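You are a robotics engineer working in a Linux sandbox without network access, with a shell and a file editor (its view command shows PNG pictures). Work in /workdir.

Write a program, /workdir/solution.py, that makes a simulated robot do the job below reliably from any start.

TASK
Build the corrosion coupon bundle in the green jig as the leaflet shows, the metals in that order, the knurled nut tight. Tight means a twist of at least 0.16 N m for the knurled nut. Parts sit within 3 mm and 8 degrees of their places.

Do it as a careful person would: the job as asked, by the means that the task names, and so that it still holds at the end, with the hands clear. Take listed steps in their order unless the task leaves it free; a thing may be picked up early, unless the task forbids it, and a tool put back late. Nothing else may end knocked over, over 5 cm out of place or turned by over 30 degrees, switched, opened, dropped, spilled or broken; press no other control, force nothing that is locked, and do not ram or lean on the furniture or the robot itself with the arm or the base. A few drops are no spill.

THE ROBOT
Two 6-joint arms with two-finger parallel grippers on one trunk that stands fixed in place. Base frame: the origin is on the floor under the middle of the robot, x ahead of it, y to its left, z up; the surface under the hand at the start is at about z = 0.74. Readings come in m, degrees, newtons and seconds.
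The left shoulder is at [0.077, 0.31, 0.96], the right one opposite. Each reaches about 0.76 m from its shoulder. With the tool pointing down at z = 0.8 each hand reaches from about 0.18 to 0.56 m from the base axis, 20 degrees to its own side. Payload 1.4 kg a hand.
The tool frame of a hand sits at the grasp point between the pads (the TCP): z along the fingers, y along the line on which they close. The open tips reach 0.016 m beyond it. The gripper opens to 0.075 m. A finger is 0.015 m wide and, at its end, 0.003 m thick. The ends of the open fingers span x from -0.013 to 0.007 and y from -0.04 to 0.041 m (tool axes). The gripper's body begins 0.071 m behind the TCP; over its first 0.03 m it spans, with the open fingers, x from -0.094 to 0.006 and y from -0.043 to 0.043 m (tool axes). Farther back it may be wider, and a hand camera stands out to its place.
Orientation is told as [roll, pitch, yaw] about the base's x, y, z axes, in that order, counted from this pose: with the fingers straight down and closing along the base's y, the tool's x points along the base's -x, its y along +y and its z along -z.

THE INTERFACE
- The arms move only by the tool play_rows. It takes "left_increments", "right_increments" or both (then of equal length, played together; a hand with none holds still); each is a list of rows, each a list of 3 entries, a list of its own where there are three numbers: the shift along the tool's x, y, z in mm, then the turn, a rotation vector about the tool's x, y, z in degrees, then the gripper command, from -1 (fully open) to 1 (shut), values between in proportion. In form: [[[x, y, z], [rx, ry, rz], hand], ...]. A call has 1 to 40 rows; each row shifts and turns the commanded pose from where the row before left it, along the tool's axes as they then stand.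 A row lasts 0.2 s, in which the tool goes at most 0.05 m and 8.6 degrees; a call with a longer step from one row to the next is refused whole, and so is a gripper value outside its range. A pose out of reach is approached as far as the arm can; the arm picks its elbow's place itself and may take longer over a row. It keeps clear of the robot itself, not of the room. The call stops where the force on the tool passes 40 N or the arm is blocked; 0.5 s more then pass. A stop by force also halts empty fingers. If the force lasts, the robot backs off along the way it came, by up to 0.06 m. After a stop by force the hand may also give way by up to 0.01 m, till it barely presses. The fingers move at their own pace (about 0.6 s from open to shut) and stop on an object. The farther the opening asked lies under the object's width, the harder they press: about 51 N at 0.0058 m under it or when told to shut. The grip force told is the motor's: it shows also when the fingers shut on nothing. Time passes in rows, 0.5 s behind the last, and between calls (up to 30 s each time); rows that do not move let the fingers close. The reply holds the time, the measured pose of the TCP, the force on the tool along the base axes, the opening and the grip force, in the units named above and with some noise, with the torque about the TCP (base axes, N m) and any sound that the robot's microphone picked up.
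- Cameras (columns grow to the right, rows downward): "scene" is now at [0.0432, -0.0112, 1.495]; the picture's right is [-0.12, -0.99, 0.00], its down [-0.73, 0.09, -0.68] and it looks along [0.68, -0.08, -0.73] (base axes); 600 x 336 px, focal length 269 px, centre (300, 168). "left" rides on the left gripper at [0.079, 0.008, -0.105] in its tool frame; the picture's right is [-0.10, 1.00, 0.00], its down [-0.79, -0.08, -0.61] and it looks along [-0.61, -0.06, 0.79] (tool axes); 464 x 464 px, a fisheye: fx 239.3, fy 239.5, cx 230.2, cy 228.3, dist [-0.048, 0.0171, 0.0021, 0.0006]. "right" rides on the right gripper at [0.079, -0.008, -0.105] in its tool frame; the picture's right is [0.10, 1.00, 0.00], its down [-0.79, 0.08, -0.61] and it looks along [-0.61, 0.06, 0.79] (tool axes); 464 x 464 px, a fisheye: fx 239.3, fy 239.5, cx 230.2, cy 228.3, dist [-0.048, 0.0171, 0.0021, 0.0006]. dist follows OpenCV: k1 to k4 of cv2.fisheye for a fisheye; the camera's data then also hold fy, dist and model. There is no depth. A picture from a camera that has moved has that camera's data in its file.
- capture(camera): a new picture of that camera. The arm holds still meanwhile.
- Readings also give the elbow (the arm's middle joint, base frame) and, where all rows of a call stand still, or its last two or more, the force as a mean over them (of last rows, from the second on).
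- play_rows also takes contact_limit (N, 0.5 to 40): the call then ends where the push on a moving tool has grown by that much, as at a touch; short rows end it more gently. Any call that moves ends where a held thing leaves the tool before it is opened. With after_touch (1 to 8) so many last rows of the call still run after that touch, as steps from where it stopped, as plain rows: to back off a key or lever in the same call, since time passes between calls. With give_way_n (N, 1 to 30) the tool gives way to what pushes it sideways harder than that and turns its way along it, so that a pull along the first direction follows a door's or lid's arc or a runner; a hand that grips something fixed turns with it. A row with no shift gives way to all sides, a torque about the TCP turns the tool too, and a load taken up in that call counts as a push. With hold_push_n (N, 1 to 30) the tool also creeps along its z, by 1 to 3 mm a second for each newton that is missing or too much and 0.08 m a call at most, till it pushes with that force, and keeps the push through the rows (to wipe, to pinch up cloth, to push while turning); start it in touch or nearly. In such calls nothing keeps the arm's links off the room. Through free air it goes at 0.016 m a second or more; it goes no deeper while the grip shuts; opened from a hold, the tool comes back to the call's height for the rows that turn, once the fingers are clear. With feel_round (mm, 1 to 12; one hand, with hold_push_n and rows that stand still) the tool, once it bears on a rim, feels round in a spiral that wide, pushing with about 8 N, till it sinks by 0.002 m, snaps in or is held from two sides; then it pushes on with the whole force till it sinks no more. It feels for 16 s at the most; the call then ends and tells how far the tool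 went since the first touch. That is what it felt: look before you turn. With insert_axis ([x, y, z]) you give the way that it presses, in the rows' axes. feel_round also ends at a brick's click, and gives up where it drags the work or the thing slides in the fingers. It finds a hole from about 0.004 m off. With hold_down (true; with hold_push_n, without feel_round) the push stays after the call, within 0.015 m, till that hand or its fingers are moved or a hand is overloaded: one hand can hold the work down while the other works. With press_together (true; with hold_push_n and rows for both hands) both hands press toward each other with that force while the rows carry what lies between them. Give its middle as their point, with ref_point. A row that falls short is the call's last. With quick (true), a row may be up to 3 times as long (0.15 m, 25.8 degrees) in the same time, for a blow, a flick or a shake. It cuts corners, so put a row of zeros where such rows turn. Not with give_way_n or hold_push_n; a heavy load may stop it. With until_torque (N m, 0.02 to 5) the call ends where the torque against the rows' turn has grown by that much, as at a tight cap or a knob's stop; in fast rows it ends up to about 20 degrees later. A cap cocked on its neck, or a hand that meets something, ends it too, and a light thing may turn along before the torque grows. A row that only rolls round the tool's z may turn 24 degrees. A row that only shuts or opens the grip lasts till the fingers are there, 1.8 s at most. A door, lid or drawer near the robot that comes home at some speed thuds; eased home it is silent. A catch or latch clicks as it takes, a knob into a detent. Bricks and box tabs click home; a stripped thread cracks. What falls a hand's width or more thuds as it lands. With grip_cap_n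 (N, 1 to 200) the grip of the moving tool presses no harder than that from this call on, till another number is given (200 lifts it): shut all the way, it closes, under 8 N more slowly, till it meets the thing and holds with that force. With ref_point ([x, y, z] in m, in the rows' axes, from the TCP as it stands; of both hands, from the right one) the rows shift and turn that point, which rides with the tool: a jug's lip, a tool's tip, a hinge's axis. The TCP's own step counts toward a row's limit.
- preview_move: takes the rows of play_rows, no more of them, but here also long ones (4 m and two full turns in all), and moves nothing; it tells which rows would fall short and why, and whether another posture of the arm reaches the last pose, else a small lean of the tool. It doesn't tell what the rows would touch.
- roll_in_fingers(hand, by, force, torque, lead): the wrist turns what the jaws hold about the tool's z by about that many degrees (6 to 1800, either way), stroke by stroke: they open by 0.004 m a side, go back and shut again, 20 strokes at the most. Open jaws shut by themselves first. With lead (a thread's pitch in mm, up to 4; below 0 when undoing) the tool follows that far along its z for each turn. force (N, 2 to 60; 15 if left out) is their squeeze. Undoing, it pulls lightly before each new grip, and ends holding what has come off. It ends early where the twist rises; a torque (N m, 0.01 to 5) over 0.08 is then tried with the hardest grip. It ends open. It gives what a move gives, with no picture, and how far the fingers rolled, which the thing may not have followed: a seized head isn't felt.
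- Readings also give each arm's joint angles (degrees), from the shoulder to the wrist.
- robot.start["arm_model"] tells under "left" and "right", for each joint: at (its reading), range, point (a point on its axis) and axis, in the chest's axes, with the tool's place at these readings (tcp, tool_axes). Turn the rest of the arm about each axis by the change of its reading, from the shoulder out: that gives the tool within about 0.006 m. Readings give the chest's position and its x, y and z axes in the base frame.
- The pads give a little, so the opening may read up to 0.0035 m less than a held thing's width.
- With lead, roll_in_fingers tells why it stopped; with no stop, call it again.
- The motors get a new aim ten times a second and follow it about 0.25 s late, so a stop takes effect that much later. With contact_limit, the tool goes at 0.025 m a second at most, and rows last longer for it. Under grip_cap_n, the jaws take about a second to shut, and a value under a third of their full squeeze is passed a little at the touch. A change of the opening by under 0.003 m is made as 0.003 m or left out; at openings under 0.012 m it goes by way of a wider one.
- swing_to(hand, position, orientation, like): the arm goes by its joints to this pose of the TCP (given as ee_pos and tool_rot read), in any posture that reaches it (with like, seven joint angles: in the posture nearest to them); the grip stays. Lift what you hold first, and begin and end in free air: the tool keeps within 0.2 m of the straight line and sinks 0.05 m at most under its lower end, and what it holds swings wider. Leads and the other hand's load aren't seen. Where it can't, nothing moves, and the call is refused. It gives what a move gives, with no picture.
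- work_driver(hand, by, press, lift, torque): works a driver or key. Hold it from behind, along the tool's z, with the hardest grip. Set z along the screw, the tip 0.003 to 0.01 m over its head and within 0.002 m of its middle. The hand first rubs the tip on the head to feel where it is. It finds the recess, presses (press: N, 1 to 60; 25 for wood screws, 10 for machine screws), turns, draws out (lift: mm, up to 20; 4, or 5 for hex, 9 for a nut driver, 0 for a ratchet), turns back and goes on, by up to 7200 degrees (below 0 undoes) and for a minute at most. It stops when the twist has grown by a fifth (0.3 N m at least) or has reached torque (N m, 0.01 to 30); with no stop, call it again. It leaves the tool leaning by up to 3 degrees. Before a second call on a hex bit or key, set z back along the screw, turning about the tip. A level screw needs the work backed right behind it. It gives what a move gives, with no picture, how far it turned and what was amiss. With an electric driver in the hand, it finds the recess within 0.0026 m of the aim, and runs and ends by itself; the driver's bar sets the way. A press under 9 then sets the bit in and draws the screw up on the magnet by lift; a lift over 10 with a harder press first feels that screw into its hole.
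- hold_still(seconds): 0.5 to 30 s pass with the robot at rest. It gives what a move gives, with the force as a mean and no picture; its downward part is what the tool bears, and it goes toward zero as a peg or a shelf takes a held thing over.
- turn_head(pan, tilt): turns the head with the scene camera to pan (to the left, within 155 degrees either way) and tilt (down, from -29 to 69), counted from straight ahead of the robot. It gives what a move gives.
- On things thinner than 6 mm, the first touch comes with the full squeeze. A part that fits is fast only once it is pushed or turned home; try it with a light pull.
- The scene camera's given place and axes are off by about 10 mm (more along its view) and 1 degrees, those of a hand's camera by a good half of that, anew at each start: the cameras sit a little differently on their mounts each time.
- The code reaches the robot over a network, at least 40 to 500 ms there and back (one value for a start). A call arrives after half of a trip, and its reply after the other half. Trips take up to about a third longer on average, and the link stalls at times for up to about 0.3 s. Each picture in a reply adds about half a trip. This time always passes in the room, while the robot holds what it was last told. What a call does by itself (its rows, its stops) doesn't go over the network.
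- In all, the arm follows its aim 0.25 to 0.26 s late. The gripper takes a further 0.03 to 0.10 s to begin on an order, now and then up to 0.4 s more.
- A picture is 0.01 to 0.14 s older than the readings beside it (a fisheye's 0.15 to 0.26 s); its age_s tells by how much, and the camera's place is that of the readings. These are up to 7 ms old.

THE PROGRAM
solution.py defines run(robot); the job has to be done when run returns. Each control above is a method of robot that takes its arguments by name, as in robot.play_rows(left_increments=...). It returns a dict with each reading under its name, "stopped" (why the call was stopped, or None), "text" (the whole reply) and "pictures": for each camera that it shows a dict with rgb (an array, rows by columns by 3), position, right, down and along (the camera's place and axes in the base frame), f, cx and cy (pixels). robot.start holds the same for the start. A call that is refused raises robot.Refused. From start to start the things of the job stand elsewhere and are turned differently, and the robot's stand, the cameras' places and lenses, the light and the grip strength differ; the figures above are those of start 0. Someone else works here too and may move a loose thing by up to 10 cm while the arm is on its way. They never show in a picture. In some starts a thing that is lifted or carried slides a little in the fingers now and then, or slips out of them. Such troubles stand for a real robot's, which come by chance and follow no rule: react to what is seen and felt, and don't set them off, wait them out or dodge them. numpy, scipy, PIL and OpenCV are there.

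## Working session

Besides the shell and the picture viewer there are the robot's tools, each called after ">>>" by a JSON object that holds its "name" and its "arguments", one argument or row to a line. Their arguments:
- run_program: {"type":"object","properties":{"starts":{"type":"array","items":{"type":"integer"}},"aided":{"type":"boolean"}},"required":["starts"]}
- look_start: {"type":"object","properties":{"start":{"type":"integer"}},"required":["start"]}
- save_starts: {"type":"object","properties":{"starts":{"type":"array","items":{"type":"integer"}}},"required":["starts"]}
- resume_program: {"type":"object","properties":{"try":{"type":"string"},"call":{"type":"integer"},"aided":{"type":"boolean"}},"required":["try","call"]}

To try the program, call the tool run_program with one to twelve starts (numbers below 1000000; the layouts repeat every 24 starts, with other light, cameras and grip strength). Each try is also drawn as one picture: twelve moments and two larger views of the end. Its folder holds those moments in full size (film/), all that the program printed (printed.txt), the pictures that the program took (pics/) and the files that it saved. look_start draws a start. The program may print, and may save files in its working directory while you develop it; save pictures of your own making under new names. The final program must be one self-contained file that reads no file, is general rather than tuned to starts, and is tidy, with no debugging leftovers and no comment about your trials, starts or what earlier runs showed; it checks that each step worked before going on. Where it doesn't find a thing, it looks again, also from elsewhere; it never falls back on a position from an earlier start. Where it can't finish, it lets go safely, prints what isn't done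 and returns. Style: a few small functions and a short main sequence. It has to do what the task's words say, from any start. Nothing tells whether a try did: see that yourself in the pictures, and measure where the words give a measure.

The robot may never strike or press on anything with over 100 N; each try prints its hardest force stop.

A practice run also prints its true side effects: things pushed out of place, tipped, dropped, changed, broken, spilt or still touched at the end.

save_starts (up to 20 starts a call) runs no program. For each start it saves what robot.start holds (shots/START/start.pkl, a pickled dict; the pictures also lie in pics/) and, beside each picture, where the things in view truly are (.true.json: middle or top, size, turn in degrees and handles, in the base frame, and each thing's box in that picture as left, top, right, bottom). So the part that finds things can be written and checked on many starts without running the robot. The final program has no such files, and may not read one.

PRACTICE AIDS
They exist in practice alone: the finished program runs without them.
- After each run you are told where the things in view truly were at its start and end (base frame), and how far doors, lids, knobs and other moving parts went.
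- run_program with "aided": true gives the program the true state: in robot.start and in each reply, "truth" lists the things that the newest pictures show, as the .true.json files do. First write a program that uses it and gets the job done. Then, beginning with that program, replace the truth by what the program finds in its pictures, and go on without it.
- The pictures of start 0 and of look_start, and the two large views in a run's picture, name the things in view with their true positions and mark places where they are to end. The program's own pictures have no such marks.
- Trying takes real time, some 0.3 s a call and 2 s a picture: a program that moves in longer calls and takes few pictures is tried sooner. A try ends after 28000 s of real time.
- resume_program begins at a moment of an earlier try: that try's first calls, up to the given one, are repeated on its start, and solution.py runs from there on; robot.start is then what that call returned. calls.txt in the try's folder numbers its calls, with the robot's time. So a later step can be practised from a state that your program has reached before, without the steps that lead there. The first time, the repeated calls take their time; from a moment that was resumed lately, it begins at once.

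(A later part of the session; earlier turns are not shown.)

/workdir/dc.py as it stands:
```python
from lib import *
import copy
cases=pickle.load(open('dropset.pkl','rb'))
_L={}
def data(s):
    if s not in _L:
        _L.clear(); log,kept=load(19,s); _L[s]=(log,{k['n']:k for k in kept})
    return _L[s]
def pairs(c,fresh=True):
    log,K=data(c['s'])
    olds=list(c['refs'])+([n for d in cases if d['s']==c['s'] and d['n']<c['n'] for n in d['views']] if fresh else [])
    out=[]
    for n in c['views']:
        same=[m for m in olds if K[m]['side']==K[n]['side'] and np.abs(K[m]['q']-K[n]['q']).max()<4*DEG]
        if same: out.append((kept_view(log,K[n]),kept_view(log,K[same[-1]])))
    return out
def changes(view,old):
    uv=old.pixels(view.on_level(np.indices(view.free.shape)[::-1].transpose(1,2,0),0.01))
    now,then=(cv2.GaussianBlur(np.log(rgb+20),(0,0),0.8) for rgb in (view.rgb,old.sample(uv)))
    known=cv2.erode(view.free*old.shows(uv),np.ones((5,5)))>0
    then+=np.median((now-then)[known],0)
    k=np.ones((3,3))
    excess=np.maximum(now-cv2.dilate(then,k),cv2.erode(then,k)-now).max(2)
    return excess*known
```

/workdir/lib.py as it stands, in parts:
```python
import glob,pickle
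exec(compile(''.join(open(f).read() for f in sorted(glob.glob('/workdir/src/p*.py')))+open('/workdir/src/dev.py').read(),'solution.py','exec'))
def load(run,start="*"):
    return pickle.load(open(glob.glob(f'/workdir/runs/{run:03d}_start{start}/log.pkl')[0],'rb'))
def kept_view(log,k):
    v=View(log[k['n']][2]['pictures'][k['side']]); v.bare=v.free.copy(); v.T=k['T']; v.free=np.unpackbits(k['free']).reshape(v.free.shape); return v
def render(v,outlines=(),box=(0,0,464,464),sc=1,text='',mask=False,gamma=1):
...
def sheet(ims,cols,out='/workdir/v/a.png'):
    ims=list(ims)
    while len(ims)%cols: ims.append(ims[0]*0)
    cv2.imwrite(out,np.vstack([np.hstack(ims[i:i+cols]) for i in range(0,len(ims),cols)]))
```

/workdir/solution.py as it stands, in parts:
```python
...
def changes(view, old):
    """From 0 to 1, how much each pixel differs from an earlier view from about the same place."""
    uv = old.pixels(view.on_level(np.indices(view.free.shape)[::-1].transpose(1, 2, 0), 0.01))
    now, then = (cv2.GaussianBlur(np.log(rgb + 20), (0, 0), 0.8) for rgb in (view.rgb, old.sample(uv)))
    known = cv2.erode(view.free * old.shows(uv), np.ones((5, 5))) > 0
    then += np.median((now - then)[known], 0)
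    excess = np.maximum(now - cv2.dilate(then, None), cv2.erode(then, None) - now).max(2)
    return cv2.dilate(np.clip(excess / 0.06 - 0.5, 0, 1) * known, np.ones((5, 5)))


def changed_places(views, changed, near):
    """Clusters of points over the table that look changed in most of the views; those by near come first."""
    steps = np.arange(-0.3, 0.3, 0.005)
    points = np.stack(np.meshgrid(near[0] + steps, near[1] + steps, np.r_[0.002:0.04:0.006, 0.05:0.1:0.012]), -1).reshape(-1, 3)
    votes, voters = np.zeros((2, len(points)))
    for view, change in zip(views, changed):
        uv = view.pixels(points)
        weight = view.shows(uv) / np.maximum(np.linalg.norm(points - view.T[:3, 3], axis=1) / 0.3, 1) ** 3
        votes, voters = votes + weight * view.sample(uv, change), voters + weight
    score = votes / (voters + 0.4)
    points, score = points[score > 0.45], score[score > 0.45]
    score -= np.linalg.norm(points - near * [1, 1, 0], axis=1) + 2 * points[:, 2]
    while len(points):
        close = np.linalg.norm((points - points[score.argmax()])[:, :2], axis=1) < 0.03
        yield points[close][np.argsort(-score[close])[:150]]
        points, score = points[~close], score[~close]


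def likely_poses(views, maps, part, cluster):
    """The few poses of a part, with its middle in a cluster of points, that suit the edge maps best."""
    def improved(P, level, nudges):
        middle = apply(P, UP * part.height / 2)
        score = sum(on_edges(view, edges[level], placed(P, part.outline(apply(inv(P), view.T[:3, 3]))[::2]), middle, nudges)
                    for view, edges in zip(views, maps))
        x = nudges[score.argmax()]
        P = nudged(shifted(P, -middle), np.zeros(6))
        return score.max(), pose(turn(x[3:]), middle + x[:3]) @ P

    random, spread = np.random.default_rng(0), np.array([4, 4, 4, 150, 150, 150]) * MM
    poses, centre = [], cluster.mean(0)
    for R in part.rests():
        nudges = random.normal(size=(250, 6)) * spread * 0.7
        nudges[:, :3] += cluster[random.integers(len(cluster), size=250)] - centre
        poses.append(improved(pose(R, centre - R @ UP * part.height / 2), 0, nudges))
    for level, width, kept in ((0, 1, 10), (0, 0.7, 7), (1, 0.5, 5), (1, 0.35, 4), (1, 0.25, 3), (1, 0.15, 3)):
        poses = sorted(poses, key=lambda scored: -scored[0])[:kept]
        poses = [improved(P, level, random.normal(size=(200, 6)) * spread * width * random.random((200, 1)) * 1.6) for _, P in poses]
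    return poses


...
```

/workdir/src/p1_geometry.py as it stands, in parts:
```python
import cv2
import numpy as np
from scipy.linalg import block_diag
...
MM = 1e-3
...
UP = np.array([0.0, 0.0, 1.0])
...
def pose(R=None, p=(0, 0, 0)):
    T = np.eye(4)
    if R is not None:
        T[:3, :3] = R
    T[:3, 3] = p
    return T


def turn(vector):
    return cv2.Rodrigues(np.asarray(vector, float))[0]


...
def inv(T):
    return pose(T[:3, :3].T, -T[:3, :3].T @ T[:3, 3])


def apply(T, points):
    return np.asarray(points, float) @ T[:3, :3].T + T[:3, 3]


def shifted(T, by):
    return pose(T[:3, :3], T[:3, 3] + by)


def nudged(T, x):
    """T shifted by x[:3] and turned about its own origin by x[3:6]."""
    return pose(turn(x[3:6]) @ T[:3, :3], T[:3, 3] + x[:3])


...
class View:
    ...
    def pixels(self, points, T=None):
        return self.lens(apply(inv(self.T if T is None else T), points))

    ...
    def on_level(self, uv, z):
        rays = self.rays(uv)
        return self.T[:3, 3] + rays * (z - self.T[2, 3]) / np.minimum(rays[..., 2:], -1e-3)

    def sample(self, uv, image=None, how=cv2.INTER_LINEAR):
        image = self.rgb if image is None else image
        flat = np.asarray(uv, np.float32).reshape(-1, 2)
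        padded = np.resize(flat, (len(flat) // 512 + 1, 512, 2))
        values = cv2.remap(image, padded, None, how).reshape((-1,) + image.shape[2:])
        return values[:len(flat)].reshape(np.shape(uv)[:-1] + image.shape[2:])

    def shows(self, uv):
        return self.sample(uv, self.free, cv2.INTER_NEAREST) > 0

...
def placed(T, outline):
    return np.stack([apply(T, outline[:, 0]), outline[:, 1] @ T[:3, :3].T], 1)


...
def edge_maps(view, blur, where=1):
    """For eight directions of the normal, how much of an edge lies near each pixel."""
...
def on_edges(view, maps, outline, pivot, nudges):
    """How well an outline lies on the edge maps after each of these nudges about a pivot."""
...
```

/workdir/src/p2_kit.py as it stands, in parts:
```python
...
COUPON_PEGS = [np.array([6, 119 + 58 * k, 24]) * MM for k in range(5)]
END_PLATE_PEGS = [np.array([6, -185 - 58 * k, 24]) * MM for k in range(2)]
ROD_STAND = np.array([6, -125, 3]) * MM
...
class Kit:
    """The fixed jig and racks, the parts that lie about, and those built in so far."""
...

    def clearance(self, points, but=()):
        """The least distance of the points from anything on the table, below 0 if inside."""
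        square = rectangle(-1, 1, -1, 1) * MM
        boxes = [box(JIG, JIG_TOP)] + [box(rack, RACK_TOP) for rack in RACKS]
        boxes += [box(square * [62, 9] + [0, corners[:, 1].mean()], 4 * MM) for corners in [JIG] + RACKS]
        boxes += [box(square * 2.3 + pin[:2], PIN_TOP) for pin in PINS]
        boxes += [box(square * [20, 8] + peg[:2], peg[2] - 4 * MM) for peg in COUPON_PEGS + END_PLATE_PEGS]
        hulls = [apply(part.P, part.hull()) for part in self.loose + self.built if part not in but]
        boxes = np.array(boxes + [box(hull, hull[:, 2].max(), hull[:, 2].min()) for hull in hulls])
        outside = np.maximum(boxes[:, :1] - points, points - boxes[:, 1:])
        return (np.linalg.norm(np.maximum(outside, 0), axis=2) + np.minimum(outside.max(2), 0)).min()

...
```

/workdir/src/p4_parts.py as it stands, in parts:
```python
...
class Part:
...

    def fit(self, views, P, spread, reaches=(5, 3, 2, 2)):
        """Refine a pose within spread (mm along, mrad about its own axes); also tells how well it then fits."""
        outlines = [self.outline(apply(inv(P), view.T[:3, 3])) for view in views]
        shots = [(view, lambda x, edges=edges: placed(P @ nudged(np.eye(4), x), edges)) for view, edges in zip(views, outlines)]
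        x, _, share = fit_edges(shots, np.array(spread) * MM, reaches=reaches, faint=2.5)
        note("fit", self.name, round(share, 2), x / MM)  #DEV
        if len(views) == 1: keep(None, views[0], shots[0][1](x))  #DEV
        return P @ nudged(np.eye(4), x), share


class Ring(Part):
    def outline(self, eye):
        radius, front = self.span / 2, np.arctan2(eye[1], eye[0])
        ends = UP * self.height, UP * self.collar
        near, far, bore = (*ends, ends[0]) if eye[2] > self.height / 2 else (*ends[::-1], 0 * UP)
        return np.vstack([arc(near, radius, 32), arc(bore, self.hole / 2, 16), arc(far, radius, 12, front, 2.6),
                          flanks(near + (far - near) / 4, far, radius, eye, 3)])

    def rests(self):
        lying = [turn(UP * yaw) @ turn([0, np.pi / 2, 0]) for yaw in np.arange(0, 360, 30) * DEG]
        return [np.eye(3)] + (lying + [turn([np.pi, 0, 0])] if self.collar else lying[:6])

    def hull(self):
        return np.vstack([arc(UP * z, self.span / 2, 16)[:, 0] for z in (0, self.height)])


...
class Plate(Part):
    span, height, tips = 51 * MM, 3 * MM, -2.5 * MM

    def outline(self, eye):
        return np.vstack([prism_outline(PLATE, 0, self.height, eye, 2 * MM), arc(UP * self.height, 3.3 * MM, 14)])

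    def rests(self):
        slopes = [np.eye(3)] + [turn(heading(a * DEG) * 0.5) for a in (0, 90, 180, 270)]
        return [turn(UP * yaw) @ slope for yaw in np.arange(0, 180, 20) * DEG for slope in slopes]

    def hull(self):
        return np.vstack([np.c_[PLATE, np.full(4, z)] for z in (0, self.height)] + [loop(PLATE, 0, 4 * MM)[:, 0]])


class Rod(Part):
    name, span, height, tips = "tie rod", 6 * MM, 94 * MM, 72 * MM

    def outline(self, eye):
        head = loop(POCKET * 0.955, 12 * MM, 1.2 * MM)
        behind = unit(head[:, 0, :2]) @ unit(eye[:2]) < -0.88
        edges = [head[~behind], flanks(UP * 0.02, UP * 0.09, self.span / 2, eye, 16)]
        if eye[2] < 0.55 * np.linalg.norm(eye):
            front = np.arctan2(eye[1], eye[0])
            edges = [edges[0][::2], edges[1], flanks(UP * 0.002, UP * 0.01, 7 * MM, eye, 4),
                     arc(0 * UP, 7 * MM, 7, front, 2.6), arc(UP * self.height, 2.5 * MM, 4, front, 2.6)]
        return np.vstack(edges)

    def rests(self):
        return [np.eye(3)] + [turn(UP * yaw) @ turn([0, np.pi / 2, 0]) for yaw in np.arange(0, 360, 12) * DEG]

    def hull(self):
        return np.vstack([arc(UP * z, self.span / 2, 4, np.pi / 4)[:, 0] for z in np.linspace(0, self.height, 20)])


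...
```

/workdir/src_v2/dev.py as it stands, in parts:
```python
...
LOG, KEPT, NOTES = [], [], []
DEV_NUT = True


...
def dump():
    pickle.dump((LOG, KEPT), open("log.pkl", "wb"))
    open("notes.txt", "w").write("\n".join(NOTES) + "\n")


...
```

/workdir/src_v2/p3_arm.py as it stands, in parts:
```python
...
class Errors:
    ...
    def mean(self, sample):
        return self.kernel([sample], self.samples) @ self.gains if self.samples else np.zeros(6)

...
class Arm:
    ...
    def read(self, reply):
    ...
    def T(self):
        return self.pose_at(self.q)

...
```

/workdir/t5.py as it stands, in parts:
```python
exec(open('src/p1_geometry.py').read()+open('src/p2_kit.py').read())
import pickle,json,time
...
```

View /workdir/v/a.png

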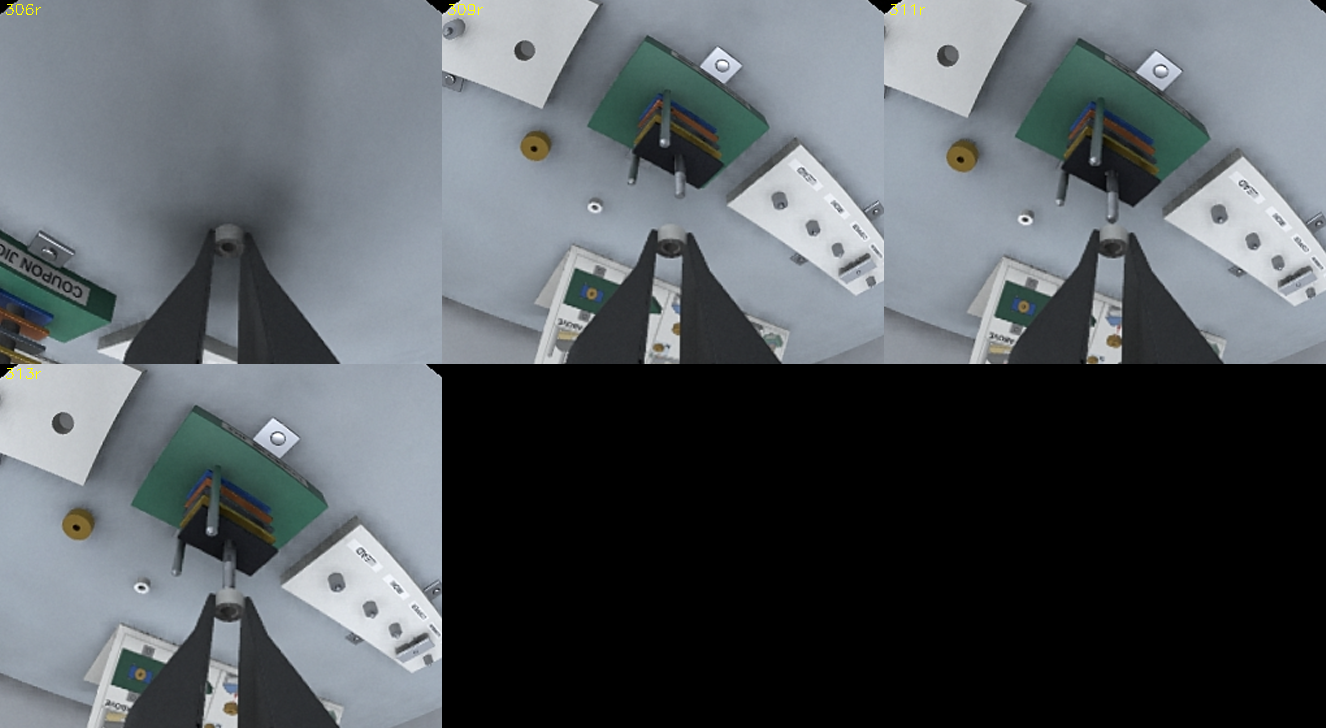

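```bash
cd /workdir && cp -r src src_v3 && cat dropset.py && python -c "
import pickle
c=pickle.load(open('dropset.pkl','rb')); print(len(c)); print(c[3])
import collections; print(collections.Counter(x['s'] for x in c))
"; grep -h DROPPED runs/019_start*/notes.txt | head -14
```

```text
from lib import *
import re
def vec(s): return np.array([float(x) for x in s.split()])
cases=[]
for d in sorted(glob.glob('runs/019_start*')):
    s=int(d.split('start')[1]); log,kept=load(19,s)
    L=open(d+'/notes.txt').read().splitlines()
    rod=[t for t in log[15][2]['truth']+log[0][2]['truth'] if t['name']=='tie rod'][0]
    jig=np.array([0.505,round((rod['centre'][1]+0.125)/0.05)*0.05,0.74])
    K={k['n']:k for k in kept}
    def things(a,b):
        out={}
        for n in range(a,b+1):
            if log[n][0]=='capture':
                for t in log[n][2].get('truth') or []: out[(t['name'],tuple(t['centre']))]=t
        return out
    drops=[]
    for l in L:
        if not l.startswith('['): continue
        n=int(l[1:l.index(']')])
        if 'REF' in l: ref=n
        if 'TROUBLE' in l or 'LOST' in l or 'GONE' in l: print(s,l[:150])
        if 'DROPPED' in l:
            m=re.search(r'DROPPED (.*?) \[(.*?)\] \[(.*?)\]',l); drops.append(dict(s=s,n=n,name=m[1],where=vec(m[2]),origin=vec(m[3]),views=[]))
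        if 'VIEW' in l: drops[-1]['views'].append(n)
    refs=[k['n'] for k in kept if 13<k['n']<=ref]
    for c in drops:
        if not c['views']: continue
        before=things(0,c['n']); after=things(c['n'],c['views'][-1])
        new=[t for k,t in after.items() if t['name']==c['name'] and all(b[0]!=k[0] or np.linalg.norm(np.subtract(b[1],k[1]))>0.0025 for b in things(0,c['n']-8))]
        c['refs']=refs; c['jig']=jig
        c['true']=new[-1] if new else None
        t=c['true']
        print(s,c['n'],c['name'][:8],'from',c['where'],len(c['views']),'->',None if t is None else ((np.array(t['centre'])-jig)*1000,t['yaw'],t['tilt'],'dist %.0f'%np.linalg.norm((np.array(t['centre'])-jig)[:2]*1000-c['where'][:2])))
        cases.append(c)
pickle.dump(cases,open('dropset.pkl','wb'))
84
{'s': 25, 'n': 127, 'name': 'spacer', 'where': array([-84. , -33.2, 160. ]), 'origin': array([127.8,   7.4,  -0. ]), 'views': [129, 131, 133, 136, 138, 140, 142], 'refs': [15, 17, 19, 21, 24, 26, 28, 30, 33, 35, 38, 40], 'jig': array([0.505, 0.   , 0.74 ]), 'true': {'name': 'spacer', 'centre': [0.374, -0.047, 0.744], 'size': [0.014, 0.014, 0.008], 'yaw': 103.0, 'tilt': 180, 'foot_top_z': [0.74, 0.748]}}
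Counter({25: 11, 27: 11, 29: 11, 32: 11, 44: 11, 34: 10, 39: 10, 36: 9})
[49] DROPPED tie rod [  0.5 -32.8 211.5] [   6. -125.    3.]
[75] DROPPED spacer [ 29.6 -14.9 150. ] [129.1 -72.9  -0.1]
[102] DROPPED spacer [  2.4   2.5 154.5] [  14.7 -473.5    1.2]
[127] DROPPED spacer [-84.  -33.2 160. ] [127.8   7.4  -0. ]
[152] DROPPED aluminium coupon [ -3.5   0.4 151.6] [  5.8 292.2  23.5]
[175] DROPPED iron coupon [ -3.6  74.5 151.4] [  6.  176.4  23.8]
[202] DROPPED brass coupon [ 33.1 235.1 151.9] [  5.9 351.5  23.5]
[223] DROPPED copper coupon [  2.5 140.5 151. ] [  6.1 234.7  23.7]
[247] DROPPED spacer [  1.1   0.7 145.4] [-94.   14.   -0.7]
[274] DROPPED end plate [ -1.5 -18.6 151.3] [   5.9 -184.5   23.6]
[297] DROPPED spacer [ -0.7  -2.  151.8] [ 87.5 329.8   1.4]
[49] DROPPED tie rod [ -7.4  -3.3 190. ] [   6. -125.    3.]
[73] DROPPED copper coupon [ 10.8 153.9 154.3] [  6.  234.1  23.7]
[97] DROPPED end plate [ -2.8 -75.1 145.7] [   6.  -242.    23.5]
```

```bash
cd /workdir && cat > src/p4b_search.py <<'EOF'


# ---------------------------------------------------------------- a part that has gone astray

def changes(view, old):
    """From 0 to 1, how much each pixel differs from an earlier view from about the same place."""
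    uv = old.pixels(view.on_level(np.indices(view.free.shape)[::-1].transpose(1, 2, 0), 0.01))
    now, then = (cv2.GaussianBlur(np.log(rgb + 20), (0, 0), 0.8) for rgb in (view.rgb, old.sample(uv)))
    known = cv2.erode(view.free * old.shows(uv), np.ones((5, 5))) > 0
    then += np.median((now - then)[known], 0)
    excess = np.maximum(now - cv2.dilate(then, None), cv2.erode(then, None) - now).max(2)
    return cv2.dilate(np.clip(excess / 0.06 - 0.5, 0, 1) * known, np.ones((5, 5)))


def changed_places(views, changed, near):
    """Clusters of points over the table that look changed in most of the views; those by near come first."""
    steps = np.arange(-0.4, 0.4, 0.005)
    points = np.stack(np.meshgrid(near[0] + steps, near[1] + steps, np.r_[0.002:0.04:0.006, 0.05:0.1:0.012]), -1).reshape(-1, 3)
    votes, voters = np.zeros((2, len(points)))
    for view, change in zip(views, changed):
        uv = view.pixels(points)
        weight = view.shows(uv) / np.maximum(np.linalg.norm(points - view.T[:3, 3], axis=1) / 0.3, 1) ** 3
        votes, voters = votes + weight * view.sample(uv, change), voters + weight
    score = votes / (voters + 0.4)
    points, score = points[score > 0.45], score[score > 0.45]
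    score -= np.linalg.norm(points - near * [1, 1, 0], axis=1) + 2 * points[:, 2]
    while len(points):
        close = np.linalg.norm((points - points[score.argmax()])[:, :2], axis=1) < 0.03
        yield points[close][np.argsort(-score[close])[:150]]
        points, score = points[~close], score[~close]


def likely_poses(views, maps, kit, part, cluster):
    """The few poses of a part, with its middle in a cluster of points, that suit the edge maps best."""
    def improved(P, level, nudges):
        middle = part.middle(P)
        score = sum(on_edges(view, edges[level], placed(P, part.seen_from(view, P)[::2]), middle, nudges)
                    for view, edges in zip(views, maps)) / (len(views) + 0.3)
        score[kit.explains(middle + nudges[:, :3], part)] = 0
        x = nudges[score.argmax()]
        return score.max(), pose(turn(x[3:]), middle + x[:3]) @ shifted(P, -middle)

    random, spread = np.random.default_rng(0), np.array([4, 4, 4, 150, 150, 150]) * MM
    poses, centre = [], cluster.mean(0)
    for R in part.rests():
        nudges = random.normal(size=(250, 6)) * spread * 0.7
        nudges[:, :3] += cluster[random.integers(len(cluster), size=250)] - centre
        poses.append(improved(pose(R, centre - part.middle(pose(R))), 0, nudges))
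    for level, width, kept in ((0, 1, 10), (0, 0.7, 7), (1, 0.5, 5), (1, 0.35, 4), (1, 0.25, 3), (1, 0.15, 3)):
        poses = sorted(poses, key=lambda scored: -scored[0])[:kept]
        poses = [improved(P, level, random.normal(size=(200, 6)) * spread * width * random.random((200, 1)) * 1.6) for _, P in poses]
    return poses


def nearest(views, place):
    """The numbers of the four nearest views that show a place."""
    showing = [k for k, view in enumerate(views) if view.shows(view.pixels(place))]
    return sorted(showing, key=lambda k: np.linalg.norm(views[k].T[:3, 3] - place))[:4]


def stray_pose(views, old_views, kit, part):
    """Where a part has come to lie since the old views were taken, None if that isn't seen."""
    changed = [changes(*pair) for pair in zip(views, old_views)]
    maps = [[edge_maps(view, blur, change) for blur in (2.5, 1.0)] for view, change in zip(views, changed)]
    best = (0.05, None)
    found = []  #DEV
    for cluster in islice(changed_places(views, changed, part.middle()), 24):
        chosen = nearest(views, cluster.mean(0))
        showing = [views[k] for k in chosen]
        for score, P in likely_poses(showing, [maps[k] for k in chosen], kit, part, cluster):
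            P, share = part.fit(showing, P, (2, 2, 2, 80, 80, 80), (3, 2, 2))
            if share > 0.45 and apply(P, part.hull())[:, 2].min() > -4 * MM and not kit.explains(part.middle(P), part):
                found.append((score, share, len(chosen), P, part.likeness(showing, P)))  #DEV
                best = max(best, (score * share * part.likeness(showing, P), P), key=lambda scored: scored[0])
    FOUND[:] = found  #DEV
    return best[1]
EOF
python - <<'EOF'
import re
def sub(f,a,b,n=1):
    s=open(f).read(); assert s.count(a)>=1,(f,a); open(f,'w').write(s.replace(a,b) if n==0 else s.replace(a,b,n))
sub('src/p1_geometry.py','import cv2\n','from itertools import islice\n\nimport cv2\n')
sub('src/dev.py','DEV_NUT = True','DEV_NUT = True\nFOUND = []')
sub('src/p4_parts.py','''    def fit(self, views, P, spread''','''    def middle(self, P=None):
        return apply(self.P if P is None else P, UP * self.height / 2)

    def seen_from(self, view, P):
        return self.outline(apply(inv(P), view.T[:3, 3]))

    def likeness(self, views, P):
        return 1.0

    def fit(self, views, P, spread''')
sub('src/p4_parts.py','''        outlines = [self.outline(apply(inv(P), view.T[:3, 3])) for view in views]
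        shots = [(view, lambda x, edges=edges: placed(P @ nudged(np.eye(4), x), edges)) for view, edges in zip(views, outlines)]
''','''        shots = [(view, lambda x, edges=self.seen_from(view, P): placed(P @ nudged(np.eye(4), x), edges)) for view in views]
''')
sub('src/p4_parts.py','''    def rests(self):
        slopes''','''    def shade(self, views, P):
        """The colour of a plate at P, in logarithms, against that of the table."""
        spots = apply(P, [(x * MM, y * MM, 1.5 * MM) for x in (-7, 0, 7) for y in (-18, -10, 10, 18)])
        return np.median([np.median(np.log(view.sample(view.pixels(spots)) + 10), 0) - np.median(np.log(view.rgb[view.free > 0] + 10), 0)
                          for view in views], 0)

    def likeness(self, views, P):
        """From 0 to 1, how well the colour at P matches this plate's."""
        off = self.shade(views, P) - self.colour
        return 1 / (1 + (off.mean() / 0.8) ** 2 + (off.std() / 0.15) ** 2)

    def rests(self):
        slopes''')
sub('src/p2_kit.py','''    def clearance(self''','''    def explains(self, places, part):
        """Whether what looks like this part, with its middle at these places, is a known part or a peg."""
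        known = [other.middle() for other in self.loose + self.built if other is not part and other.kind == part.kind]
        if part.kind == "ring":
            known += [peg + UP * z * MM for peg in COUPON_PEGS + END_PLATE_PEGS for z in (-6, 0)] + [ROD_STAND + UP * 0.007]
        if part.kind == "rod":
            known += [ROD_STAND + UP * part.height / 2]
        return np.any([np.linalg.norm(places - place, axis=-1) < 7 * MM for place in known + [-UP]], 0)

    def clearance(self''')
sub('src/p4_parts.py','class Ring(Part):\n','class Ring(Part):\n    kind = "ring"\n\n')
sub('src/p4_parts.py','    span, height, tips = 51 * MM, 3 * MM, -2.5 * MM','    kind, span, height, tips = "plate", 51 * MM, 3 * MM, -2.5 * MM')
sub('src/p4_parts.py','    name, span, height, tips = "tie rod", 6 * MM','    kind, name, span, height, tips = "rod", "tie rod", 6 * MM')
EOF
cat > de2.py <<'EOF'
from dc import *
import sys,time
def make(n,place): return (Rod if 'rod' in n else Spacer if n=='spacer' else Nut if 'nut' in n else Plate)(place,np.pi/2,n)
def one(s):
    out=[]; log,K=data(s); cs=[(i,c) for i,c in enumerate(cases) if c['s']==s]
    refs=[kept_view(log,K[n]) for n in cs[0][1]['refs']]
    kit=Kit(); kit.loose=[Plate(p,np.pi/2,'x') for p in kit.pegs]
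    for i,c in cs:
        part=make(c['name'],c['origin']*MM); t=time.time()
        if isinstance(part,Plate): part.colour=part.shade([refs[k] for k in nearest(refs,part.middle())],part.P)
        kit.loose=[p for p in kit.loose if np.linalg.norm(p.P[:3,3]-part.P[:3,3])>0.008]
        part.P[:3,3]=c['where']*MM
        ps=pairs(c,False)
        P=stray_pose([p[0] for p in ps],[p[1] for p in ps],kit,part)
        out.append((i,P,sorted(FOUND,key=lambda f:-f[0]*f[1]*f[4]),time.time()-t))
        if P is not None: part.P=P; kit.loose.append(part)
    return out
if __name__=='__main__':
    from multiprocessing import Pool
    cv2.setNumThreads(1)
    with Pool(2) as p: R=sum(p.map(one,sorted({c['s'] for c in cases}),1),[])
    pickle.dump(R,open('/tmp/R.pkl','wb'))
    ims=[]
    for i,P,f,t in R:
        c=cases[i]; part=make(c['name'],(0,0,0)); tr=c['true']
        if not f: print(i,c['s'],c['name'],'NONE',tr and (np.array(tr['centre'])-c['jig'])/MM); continue
        sc,share,n,Q,like=f[0]; mid=part.middle(Q)
        other=[g for g in f if np.linalg.norm(part.middle(g[3])-mid)>0.012][:1]
        print(i,c['s'],c['name'][:6],'-' if P is None else '','%.2f %.2f %.2f n%d'%(sc,share,like,n),np.round(mid/MM),'t%.0f'%np.degrees(np.arccos(Q[2,2])),'| next',['%.2f %.2f %.2f'%(g[0],g[1],g[4]) for g in other],'| err',None if tr is None else (round(np.linalg.norm(np.array(tr['centre'])-c['jig']-mid)/MM),tr['tilt']),'%.0fs'%t)
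        v=min([v for v,_ in pairs(c) if v.shows(v.pixels(mid))],key=lambda v:np.linalg.norm(v.T[:3,3]-mid))
        u=v.pixels(mid); h=60 if 'rod' in c['name'] else 40 if part.span>0.03 else 24
        ims.append(cv2.resize(render(v,[v.pixels(placed(Q,part.seen_from(v,Q))[::2,0])],(u[0]-h,u[1]-h,u[0]+h,u[1]+h),64/h,str(i)),(128,128)))
    sheet(ims,12)
EOF
export OMP_NUM_THREADS=1; time timeout 570 python de2.py
```

```text
0 25 tie ro  0.15 0.62 1.00 n4 [  90. -103.   11.] t103 | next ['0.13 0.47 1.00'] | err (2, 101) 7s
1 25 spacer  0.38 0.95 1.00 n4 [ 68. -35.   4.] t1 | next ['0.26 0.74 1.00'] | err (1, 0) 4s
2 25 spacer  0.29 0.84 1.00 n4 [  54. -117.    7.] t117 | next ['0.27 0.73 1.00'] | err (69, 0) 4s
3 25 spacer  0.34 0.94 1.00 n3 [-130.  -47.    5.] t2 | next ['0.28 0.83 1.00'] | err (2, 180) 4s
4 25 alumin  0.39 0.74 0.98 n4 [23. 82. 12.] t23 | next ['0.17 0.51 0.78'] | err (1, 157) 10s
5 25 iron c  0.27 0.77 0.91 n4 [-16.  65.  15.] t37 | next ['0.16 0.48 0.77'] | err (1, 32) 11s
6 25 brass   0.34 0.87 0.99 n3 [ 26. 304.  15.] t2 | next ['0.26 0.61 0.58'] | err None 10s
7 25 copper  0.42 0.87 0.99 n3 [-112.  164.    1.] t1 | next ['0.14 0.54 0.12'] | err None 10s
8 25 spacer  0.36 0.95 1.00 n4 [ 93. -65.   4.] t1 | next ['0.31 0.77 1.00'] | err None 4s
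9 25 end pl - 0.22 0.66 0.12 n4 [  45. -121.   12.] t62 | next ['0.23 0.53 0.13'] | err None 11s
10 25 spacer  0.43 0.94 1.00 n4 [32. 49. 24.] t1 | next ['0.35 0.92 1.00'] | err None 5s
11 27 tie ro  0.12 0.56 1.00 n4 [52. 88. 10.] t98 | next ['0.10 0.67 1.00'] | err (13, 93) 8s
12 27 copper  0.32 0.79 0.98 n4 [ -4. 206.  23.] t16 | next ['0.12 0.46 0.38'] | err (1, 16) 11s
13 27 end pl  0.42 0.79 0.99 n4 [   1. -128.   15.] t4 | next ['0.23 0.58 0.55'] | err (1, 0) 10s
14 27 spacer  0.41 0.84 1.00 n4 [ 5. 28. 24.] t18 | next ['0.30 0.58 1.00'] | err (1, 0) 5s
15 27 alumin  0.34 0.71 1.00 n2 [ 94. 232.   4.] t3 | next ['0.13 0.55 0.98'] | err (2, 3) 8s
16 27 iron c  0.34 0.81 0.97 n4 [22. 32. 20.] t4 | next ['0.26 0.78 0.54'] | err (2, 180) 11s
17 27 spacer  0.39 0.93 1.00 n3 [-90. 173.   5.] t2 | next ['0.24 0.67 1.00'] | err (1, 0) 4s
18 27 knurle  0.39 0.98 1.00 n1 [-244. -285.   18.] t2 | next ['0.21 0.86 1.00'] | err (12, 0) 1s
19 27 end pl  0.32 0.79 0.86 n4 [   7. -106.   17.] t8 | next ['0.25 0.54 0.99'] | err (0, 8) 11s
20 27 spacer  0.39 0.86 1.00 n4 [-92. -51.   4.] t3 | next ['0.30 0.59 1.00'] | err (0, 0) 5s
21 27 spacer  0.31 0.68 1.00 n4 [ 4. 23. 16.] t20 | next ['0.26 0.59 1.00'] | err (204, 0) 5s
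22 29 tie ro  0.21 0.59 1.00 n3 [  24. -220.   30.] t109 | next ['0.19 0.57 1.00'] | err (91, 93) 7s
23 29 spacer  0.35 0.88 1.00 n4 [56. 54.  4.] t3 | next ['0.26 0.66 1.00'] | err (1, 180) 5s
24 29 brass   0.39 0.93 0.85 n2 [-89. 206.   2.] t2 | next ['0.14 0.64 0.95'] | err (1, 0) 10s
25 29 iron c  0.33 0.95 0.80 n4 [-78. 127.   1.] t1 | next ['0.24 0.68 0.26'] | err None 12s
26 29 alumin  0.37 0.79 1.00 n4 [-68. 217.  11.] t15 | next ['0.25 0.70 0.97'] | err None 12s
27 29 spacer  0.39 0.86 1.00 n4 [-77. 118.   8.] t1 | next ['0.25 0.71 1.00'] | err None 5s
28 29 copper  0.42 0.89 0.72 n4 [-184.  122.    2.] t3 | next ['0.23 0.65 0.13'] | err None 12s
29 29 lead c  0.31 0.81 0.91 n4 [-117.  109.    3.] t8 | next ['0.16 0.46 0.95'] | err None 11s
30 29 end pl  0.30 0.77 0.87 n4 [ 20. -81.  12.] t18 | next ['0.22 0.74 0.14'] | err None 11s
31 29 spacer  0.28 0.87 1.00 n4 [  95. -158.    4.] t1 | next ['0.27 0.73 1.00'] | err None 4s
32 29 knurle  0.24 0.68 1.00 n2 [  56. -126.   12.] t129 | next ['0.17 0.55 1.00'] | err None 3s
33 32 tie ro  0.18 0.61 1.00 n3 [ -66. -152.   12.] t103 | next ['0.20 0.53 1.00'] | err (2, 103) 7s
34 32 spacer  0.23 0.67 1.00 n2 [  -1. -136.   39.] t23 | next ['0.23 0.67 1.00'] | err (84, 90) 3s
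35 32 lead c  0.34 0.85 0.91 n3 [-8. 64. 16.] t28 | next ['0.16 0.76 0.92'] | err (2, 32) 9s
36 32 iron c  0.43 0.85 1.00 n4 [  8. 205.  14.] t2 | next ['0.27 0.46 0.77'] | err None 10s
37 32 knurle  0.27 0.83 1.00 n1 [  -3. -193.   32.] t106 | next ['0.22 0.79 1.00'] | err None 2s
38 32 end pl  0.31 0.78 0.97 n3 [  16. -207.   14.] t4 | next ['0.16 0.54 0.97'] | err None 7s
39 32 end pl  0.40 0.89 0.94 n2 [  14. -135.   14.] t1 | next ['0.27 0.73 0.95'] | err None 8s
40 32 spacer  0.34 0.87 1.00 n2 [ 52. 178.  11.] t66 | next ['0.29 0.87 1.00'] | err None 3s
41 32 copper  0.36 0.79 0.96 n3 [ 84. 231.   4.] t13 | next ['0.18 0.47 0.82'] | err None 9s
42 32 spacer  0.31 0.93 1.00 n4 [ 38. 201.  19.] t67 | next ['0.28 0.78 1.00'] | err None 4s
43 32 brass   0.32 0.95 0.99 n1 [-88. 207.   2.] t6 | next ['0.21 0.55 0.43'] | err None 10s
44 34 tie ro  0.18 0.65 1.00 n4 [ 134. -126.    3.] t94 | next ['0.14 0.51 1.00'] | err (3, 93) 7s
45 34 spacer  0.40 0.95 1.00 n3 [-76.  66.   5.] t0 | next ['0.26 0.58 1.00'] | err None 5s
46 34 knurle  0.14 0.49 1.00 n4 [111. -82.  36.] t41 | next ['0.12 0.47 1.00'] | err None 5s
47 34 copper  0.25 0.63 0.98 n4 [ 30. 153.  15.] t1 | next ['0.27 0.67 0.12'] | err None 10s
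48 34 lead c  0.22 0.86 0.96 n4 [ 1. 66. 13.] t28 | next ['0.28 0.47 0.83'] | err None 10s
49 34 end pl  0.41 0.78 0.68 n4 [   2. -120.   15.] t2 | next ['0.20 0.54 0.38'] | err None 10s
50 34 spacer  0.35 0.94 1.00 n4 [153. -74.   4.] t1 | next ['0.31 0.61 1.00'] | err None 4s
51 34 brass   0.38 0.81 0.99 n4 [ 82. 183.   2.] t1 | next ['0.17 0.49 0.14'] | err None 9s
52 34 spacer  0.28 0.77 1.00 n2 [ 10. 350.   7.] t11 | next ['0.31 0.67 1.00'] | err None 3s
53 34 alumin  0.29 0.70 0.99 n4 [ 21. 156.  20.] t1 | next ['0.20 0.57 0.74'] | err None 10s
54 36 tie ro  0.19 0.81 1.00 n4 [  13. -100.   60.] t0 | next ['0.04 0.47 1.00'] | err (1, 0) 7s
55 36 spacer  0.34 0.97 1.00 n4 [-64. 269.   5.] t2 | next ['0.24 0.76 1.00'] | err (1, 180) 4s
56 36 alumin  0.34 0.74 0.99 n2 [-83. 215.   3.] t2 | next ['0.17 0.63 0.92'] | err (1, 176) 10s
57 36 spacer  0.33 0.89 1.00 n4 [146. -50.   3.] t1 | next ['0.25 0.79 1.00'] | err None 4s
58 36 end pl - 0.15 0.72 0.12 n4 [-75. 165.  39.] t45 | next ['0.10 0.55 0.13'] | err None 10s
59 36 copper  0.38 0.82 0.97 n4 [-76. 156.   1.] t2 | next ['0.14 0.48 0.38'] | err None 10s
60 36 end pl  0.31 0.84 0.95 n4 [ 10. -45.  22.] t2 | next ['0.17 0.53 0.34'] | err None 11s
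61 36 spacer  0.34 0.93 1.00 n4 [-45. 126.  18.] t2 | next ['0.27 0.88 1.00'] | err None 5s
62 36 knurle  0.21 0.73 1.00 n4 [-3. -6. 23.] t3 | next ['0.12 0.46 1.00'] | err None 5s
63 39 tie ro  0.16 0.54 1.00 n2 [ -53. -205.   60.] t70 | next ['0.19 0.46 1.00'] | err (237, 93) 8s
64 39 spacer  0.40 0.93 1.00 n4 [53. 65.  4.] t1 | next ['0.23 0.91 1.00'] | err (1, 180) 5s
65 39 iron c  0.47 0.87 0.88 n4 [-150.  109.    1.] t0 | next ['0.23 0.80 0.24'] | err None 11s
66 39 spacer  0.41 0.91 1.00 n3 [ -93. -267.    4.] t2 | next ['0.32 0.77 1.00'] | err None 3s
67 39 brass   0.42 0.94 0.99 n3 [-100.  300.    2.] t2 | next ['0.26 0.72 0.12'] | err None 10s
68 39 spacer  0.32 0.88 1.00 n4 [ 26. -36.  24.] t3 | next ['0.31 0.73 1.00'] | err None 5s
69 39 end pl  0.32 0.76 0.82 n4 [ 21. -82.  11.] t19 | next ['0.17 0.46 0.87'] | err None 10s
70 39 copper  0.40 0.92 0.98 n4 [-118.  138.    4.] t5 | next ['0.26 0.76 0.12'] | err (0, 4) 11s
71 39 spacer  0.29 0.80 1.00 n4 [ 33. 202.  46.] t62 | next ['0.26 0.87 1.00'] | err None 4s
72 39 spacer  0.31 0.77 1.00 n4 [ 49. 188.  16.] t63 | next ['0.25 0.88 1.00'] | err None 4s
73 44 tie ro  0.21 0.62 1.00 n2 [  40. -247.   14.] t109 | next ['0.16 0.56 1.00'] | err (173, 93) 7s
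74 44 knurle  0.33 0.92 1.00 n3 [  49. -310.    6.] t1 | next ['0.15 0.80 1.00'] | err (0, 0) 4s
75 44 alumin  0.40 0.74 0.96 n4 [18. 75. 19.] t6 | next ['0.19 0.55 0.96'] | err (0, 8) 11s
76 44 spacer  0.28 0.69 1.00 n4 [ 70. -47.   6.] t99 | next ['0.25 0.69 1.00'] | err None 4s
77 44 brass   0.42 0.95 0.93 n4 [86. 91.  1.] t2 | next ['0.22 0.51 0.21'] | err None 11s
78 44 iron c  0.38 0.76 0.99 n4 [  5. 155.  16.] t4 | next ['0.20 0.66 0.43'] | err None 10s
79 44 copper  0.40 0.79 0.99 n3 [-15. 204.  16.] t2 | next ['0.30 0.71 0.11'] | err None 9s
80 44 spacer  0.35 0.80 1.00 n4 [ 45. 181.  23.] t61 | next ['0.26 0.64 1.00'] | err None 4s
81 44 end pl  0.27 0.81 0.93 n4 [   3. -203.   21.] t26 | next ['0.27 0.80 0.91'] | err None 9s
82 44 spacer  0.29 0.74 1.00 n4 [ 51. 197.  13.] t61 | next ['0.25 0.81 1.00'] | err None 4s
83 44 spacer  0.23 0.77 1.00 n4 [ 53. 114.   4.] t2 | next ['0.25 0.67 1.00'] | err None 4s
real	5m13.138s
user	10m0.434s
sys	0m4.588s
```

View /workdir/v/a.png

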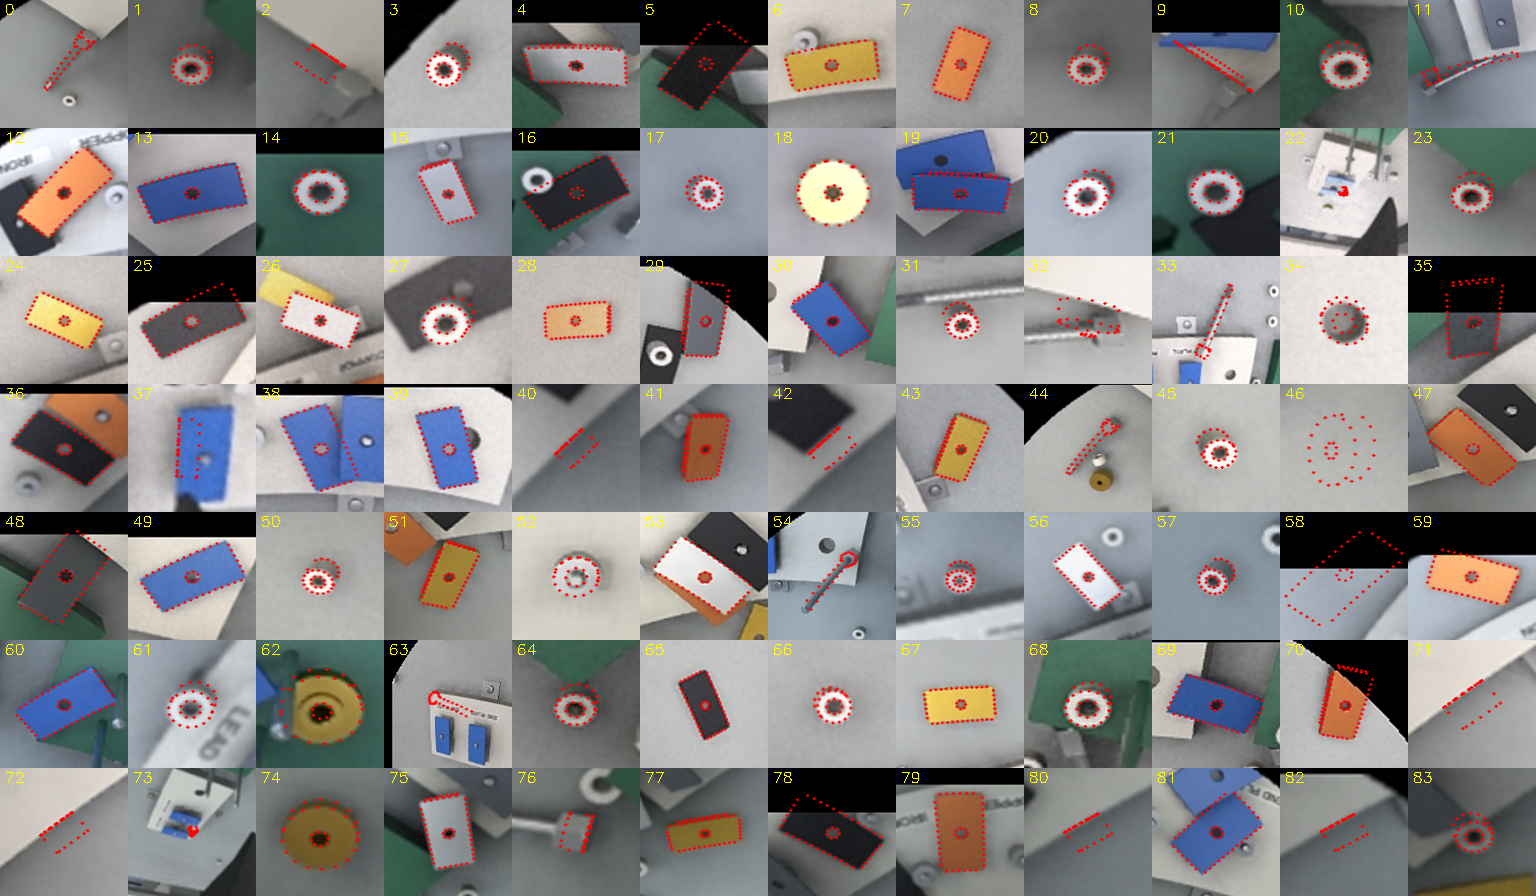

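```bash
cd /workdir && cat > dv3.py <<'EOF'
from dc import *
import sys
R={r[0]:r for r in pickle.load(open('/tmp/R.pkl','rb'))}
ims=[]
for i in map(int,sys.argv[1].split(',')):
    c=cases[i]; ps=pairs(c,False); vs=[p[0] for p in ps]
    mid=np.array(c['true']['centre'])-c['jig'] if c['true'] else c['where']*MM*[1,1,0]
    print(i,mid/MM,c['true'])
    for k in nearest(vs,mid)[:2]:
        v=vs[k]; ims.append(render(v,[v.pixels(mid[None])],(0,0,464,340),0.8,str(i)))
        w=copy.copy(v); w.rgb=v.rgb*0.4+150*globals()['changes'](*ps[k]).clip(0,1)[...,None]*np.array([1,0,0]); ims.append(render(w,[],(0,0,464,340),0.8))
sheet(ims,4,'v/b.png')
EOF
sed -i '/^def changes/,$d' dc.py; export OMP_NUM_THREADS=1; python dv3.py 11,22,63,73
```

```text
11 [60. 80.  5.] {'name': 'tie rod', 'centre': [0.565, 0.13, 0.745], 'size': [0.013, 0.015, 0.094], 'yaw': 103.0, 'tilt': 93, 'foot_top_z': [0.736, 0.754]}
22 [  76. -150.    5.] {'name': 'tie rod', 'centre': [0.581, -0.25, 0.745], 'size': [0.013, 0.015, 0.094], 'yaw': -69.0, 'tilt': 93, 'foot_top_z': [0.736, 0.754]}
63 [ 85. -20.   5.] {'name': 'tie rod', 'centre': [0.59, -0.12, 0.745], 'size': [0.013, 0.015, 0.094], 'yaw': 119.0, 'tilt': 93, 'foot_top_z': [0.733, 0.757]}
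73 [ 91. -83.   5.] {'name': 'tie rod', 'centre': [0.596, -0.133, 0.745], 'size': [0.013, 0.015, 0.094], 'yaw': -148.0, 'tilt': 93, 'foot_top_z': [0.733, 0.757]}
```

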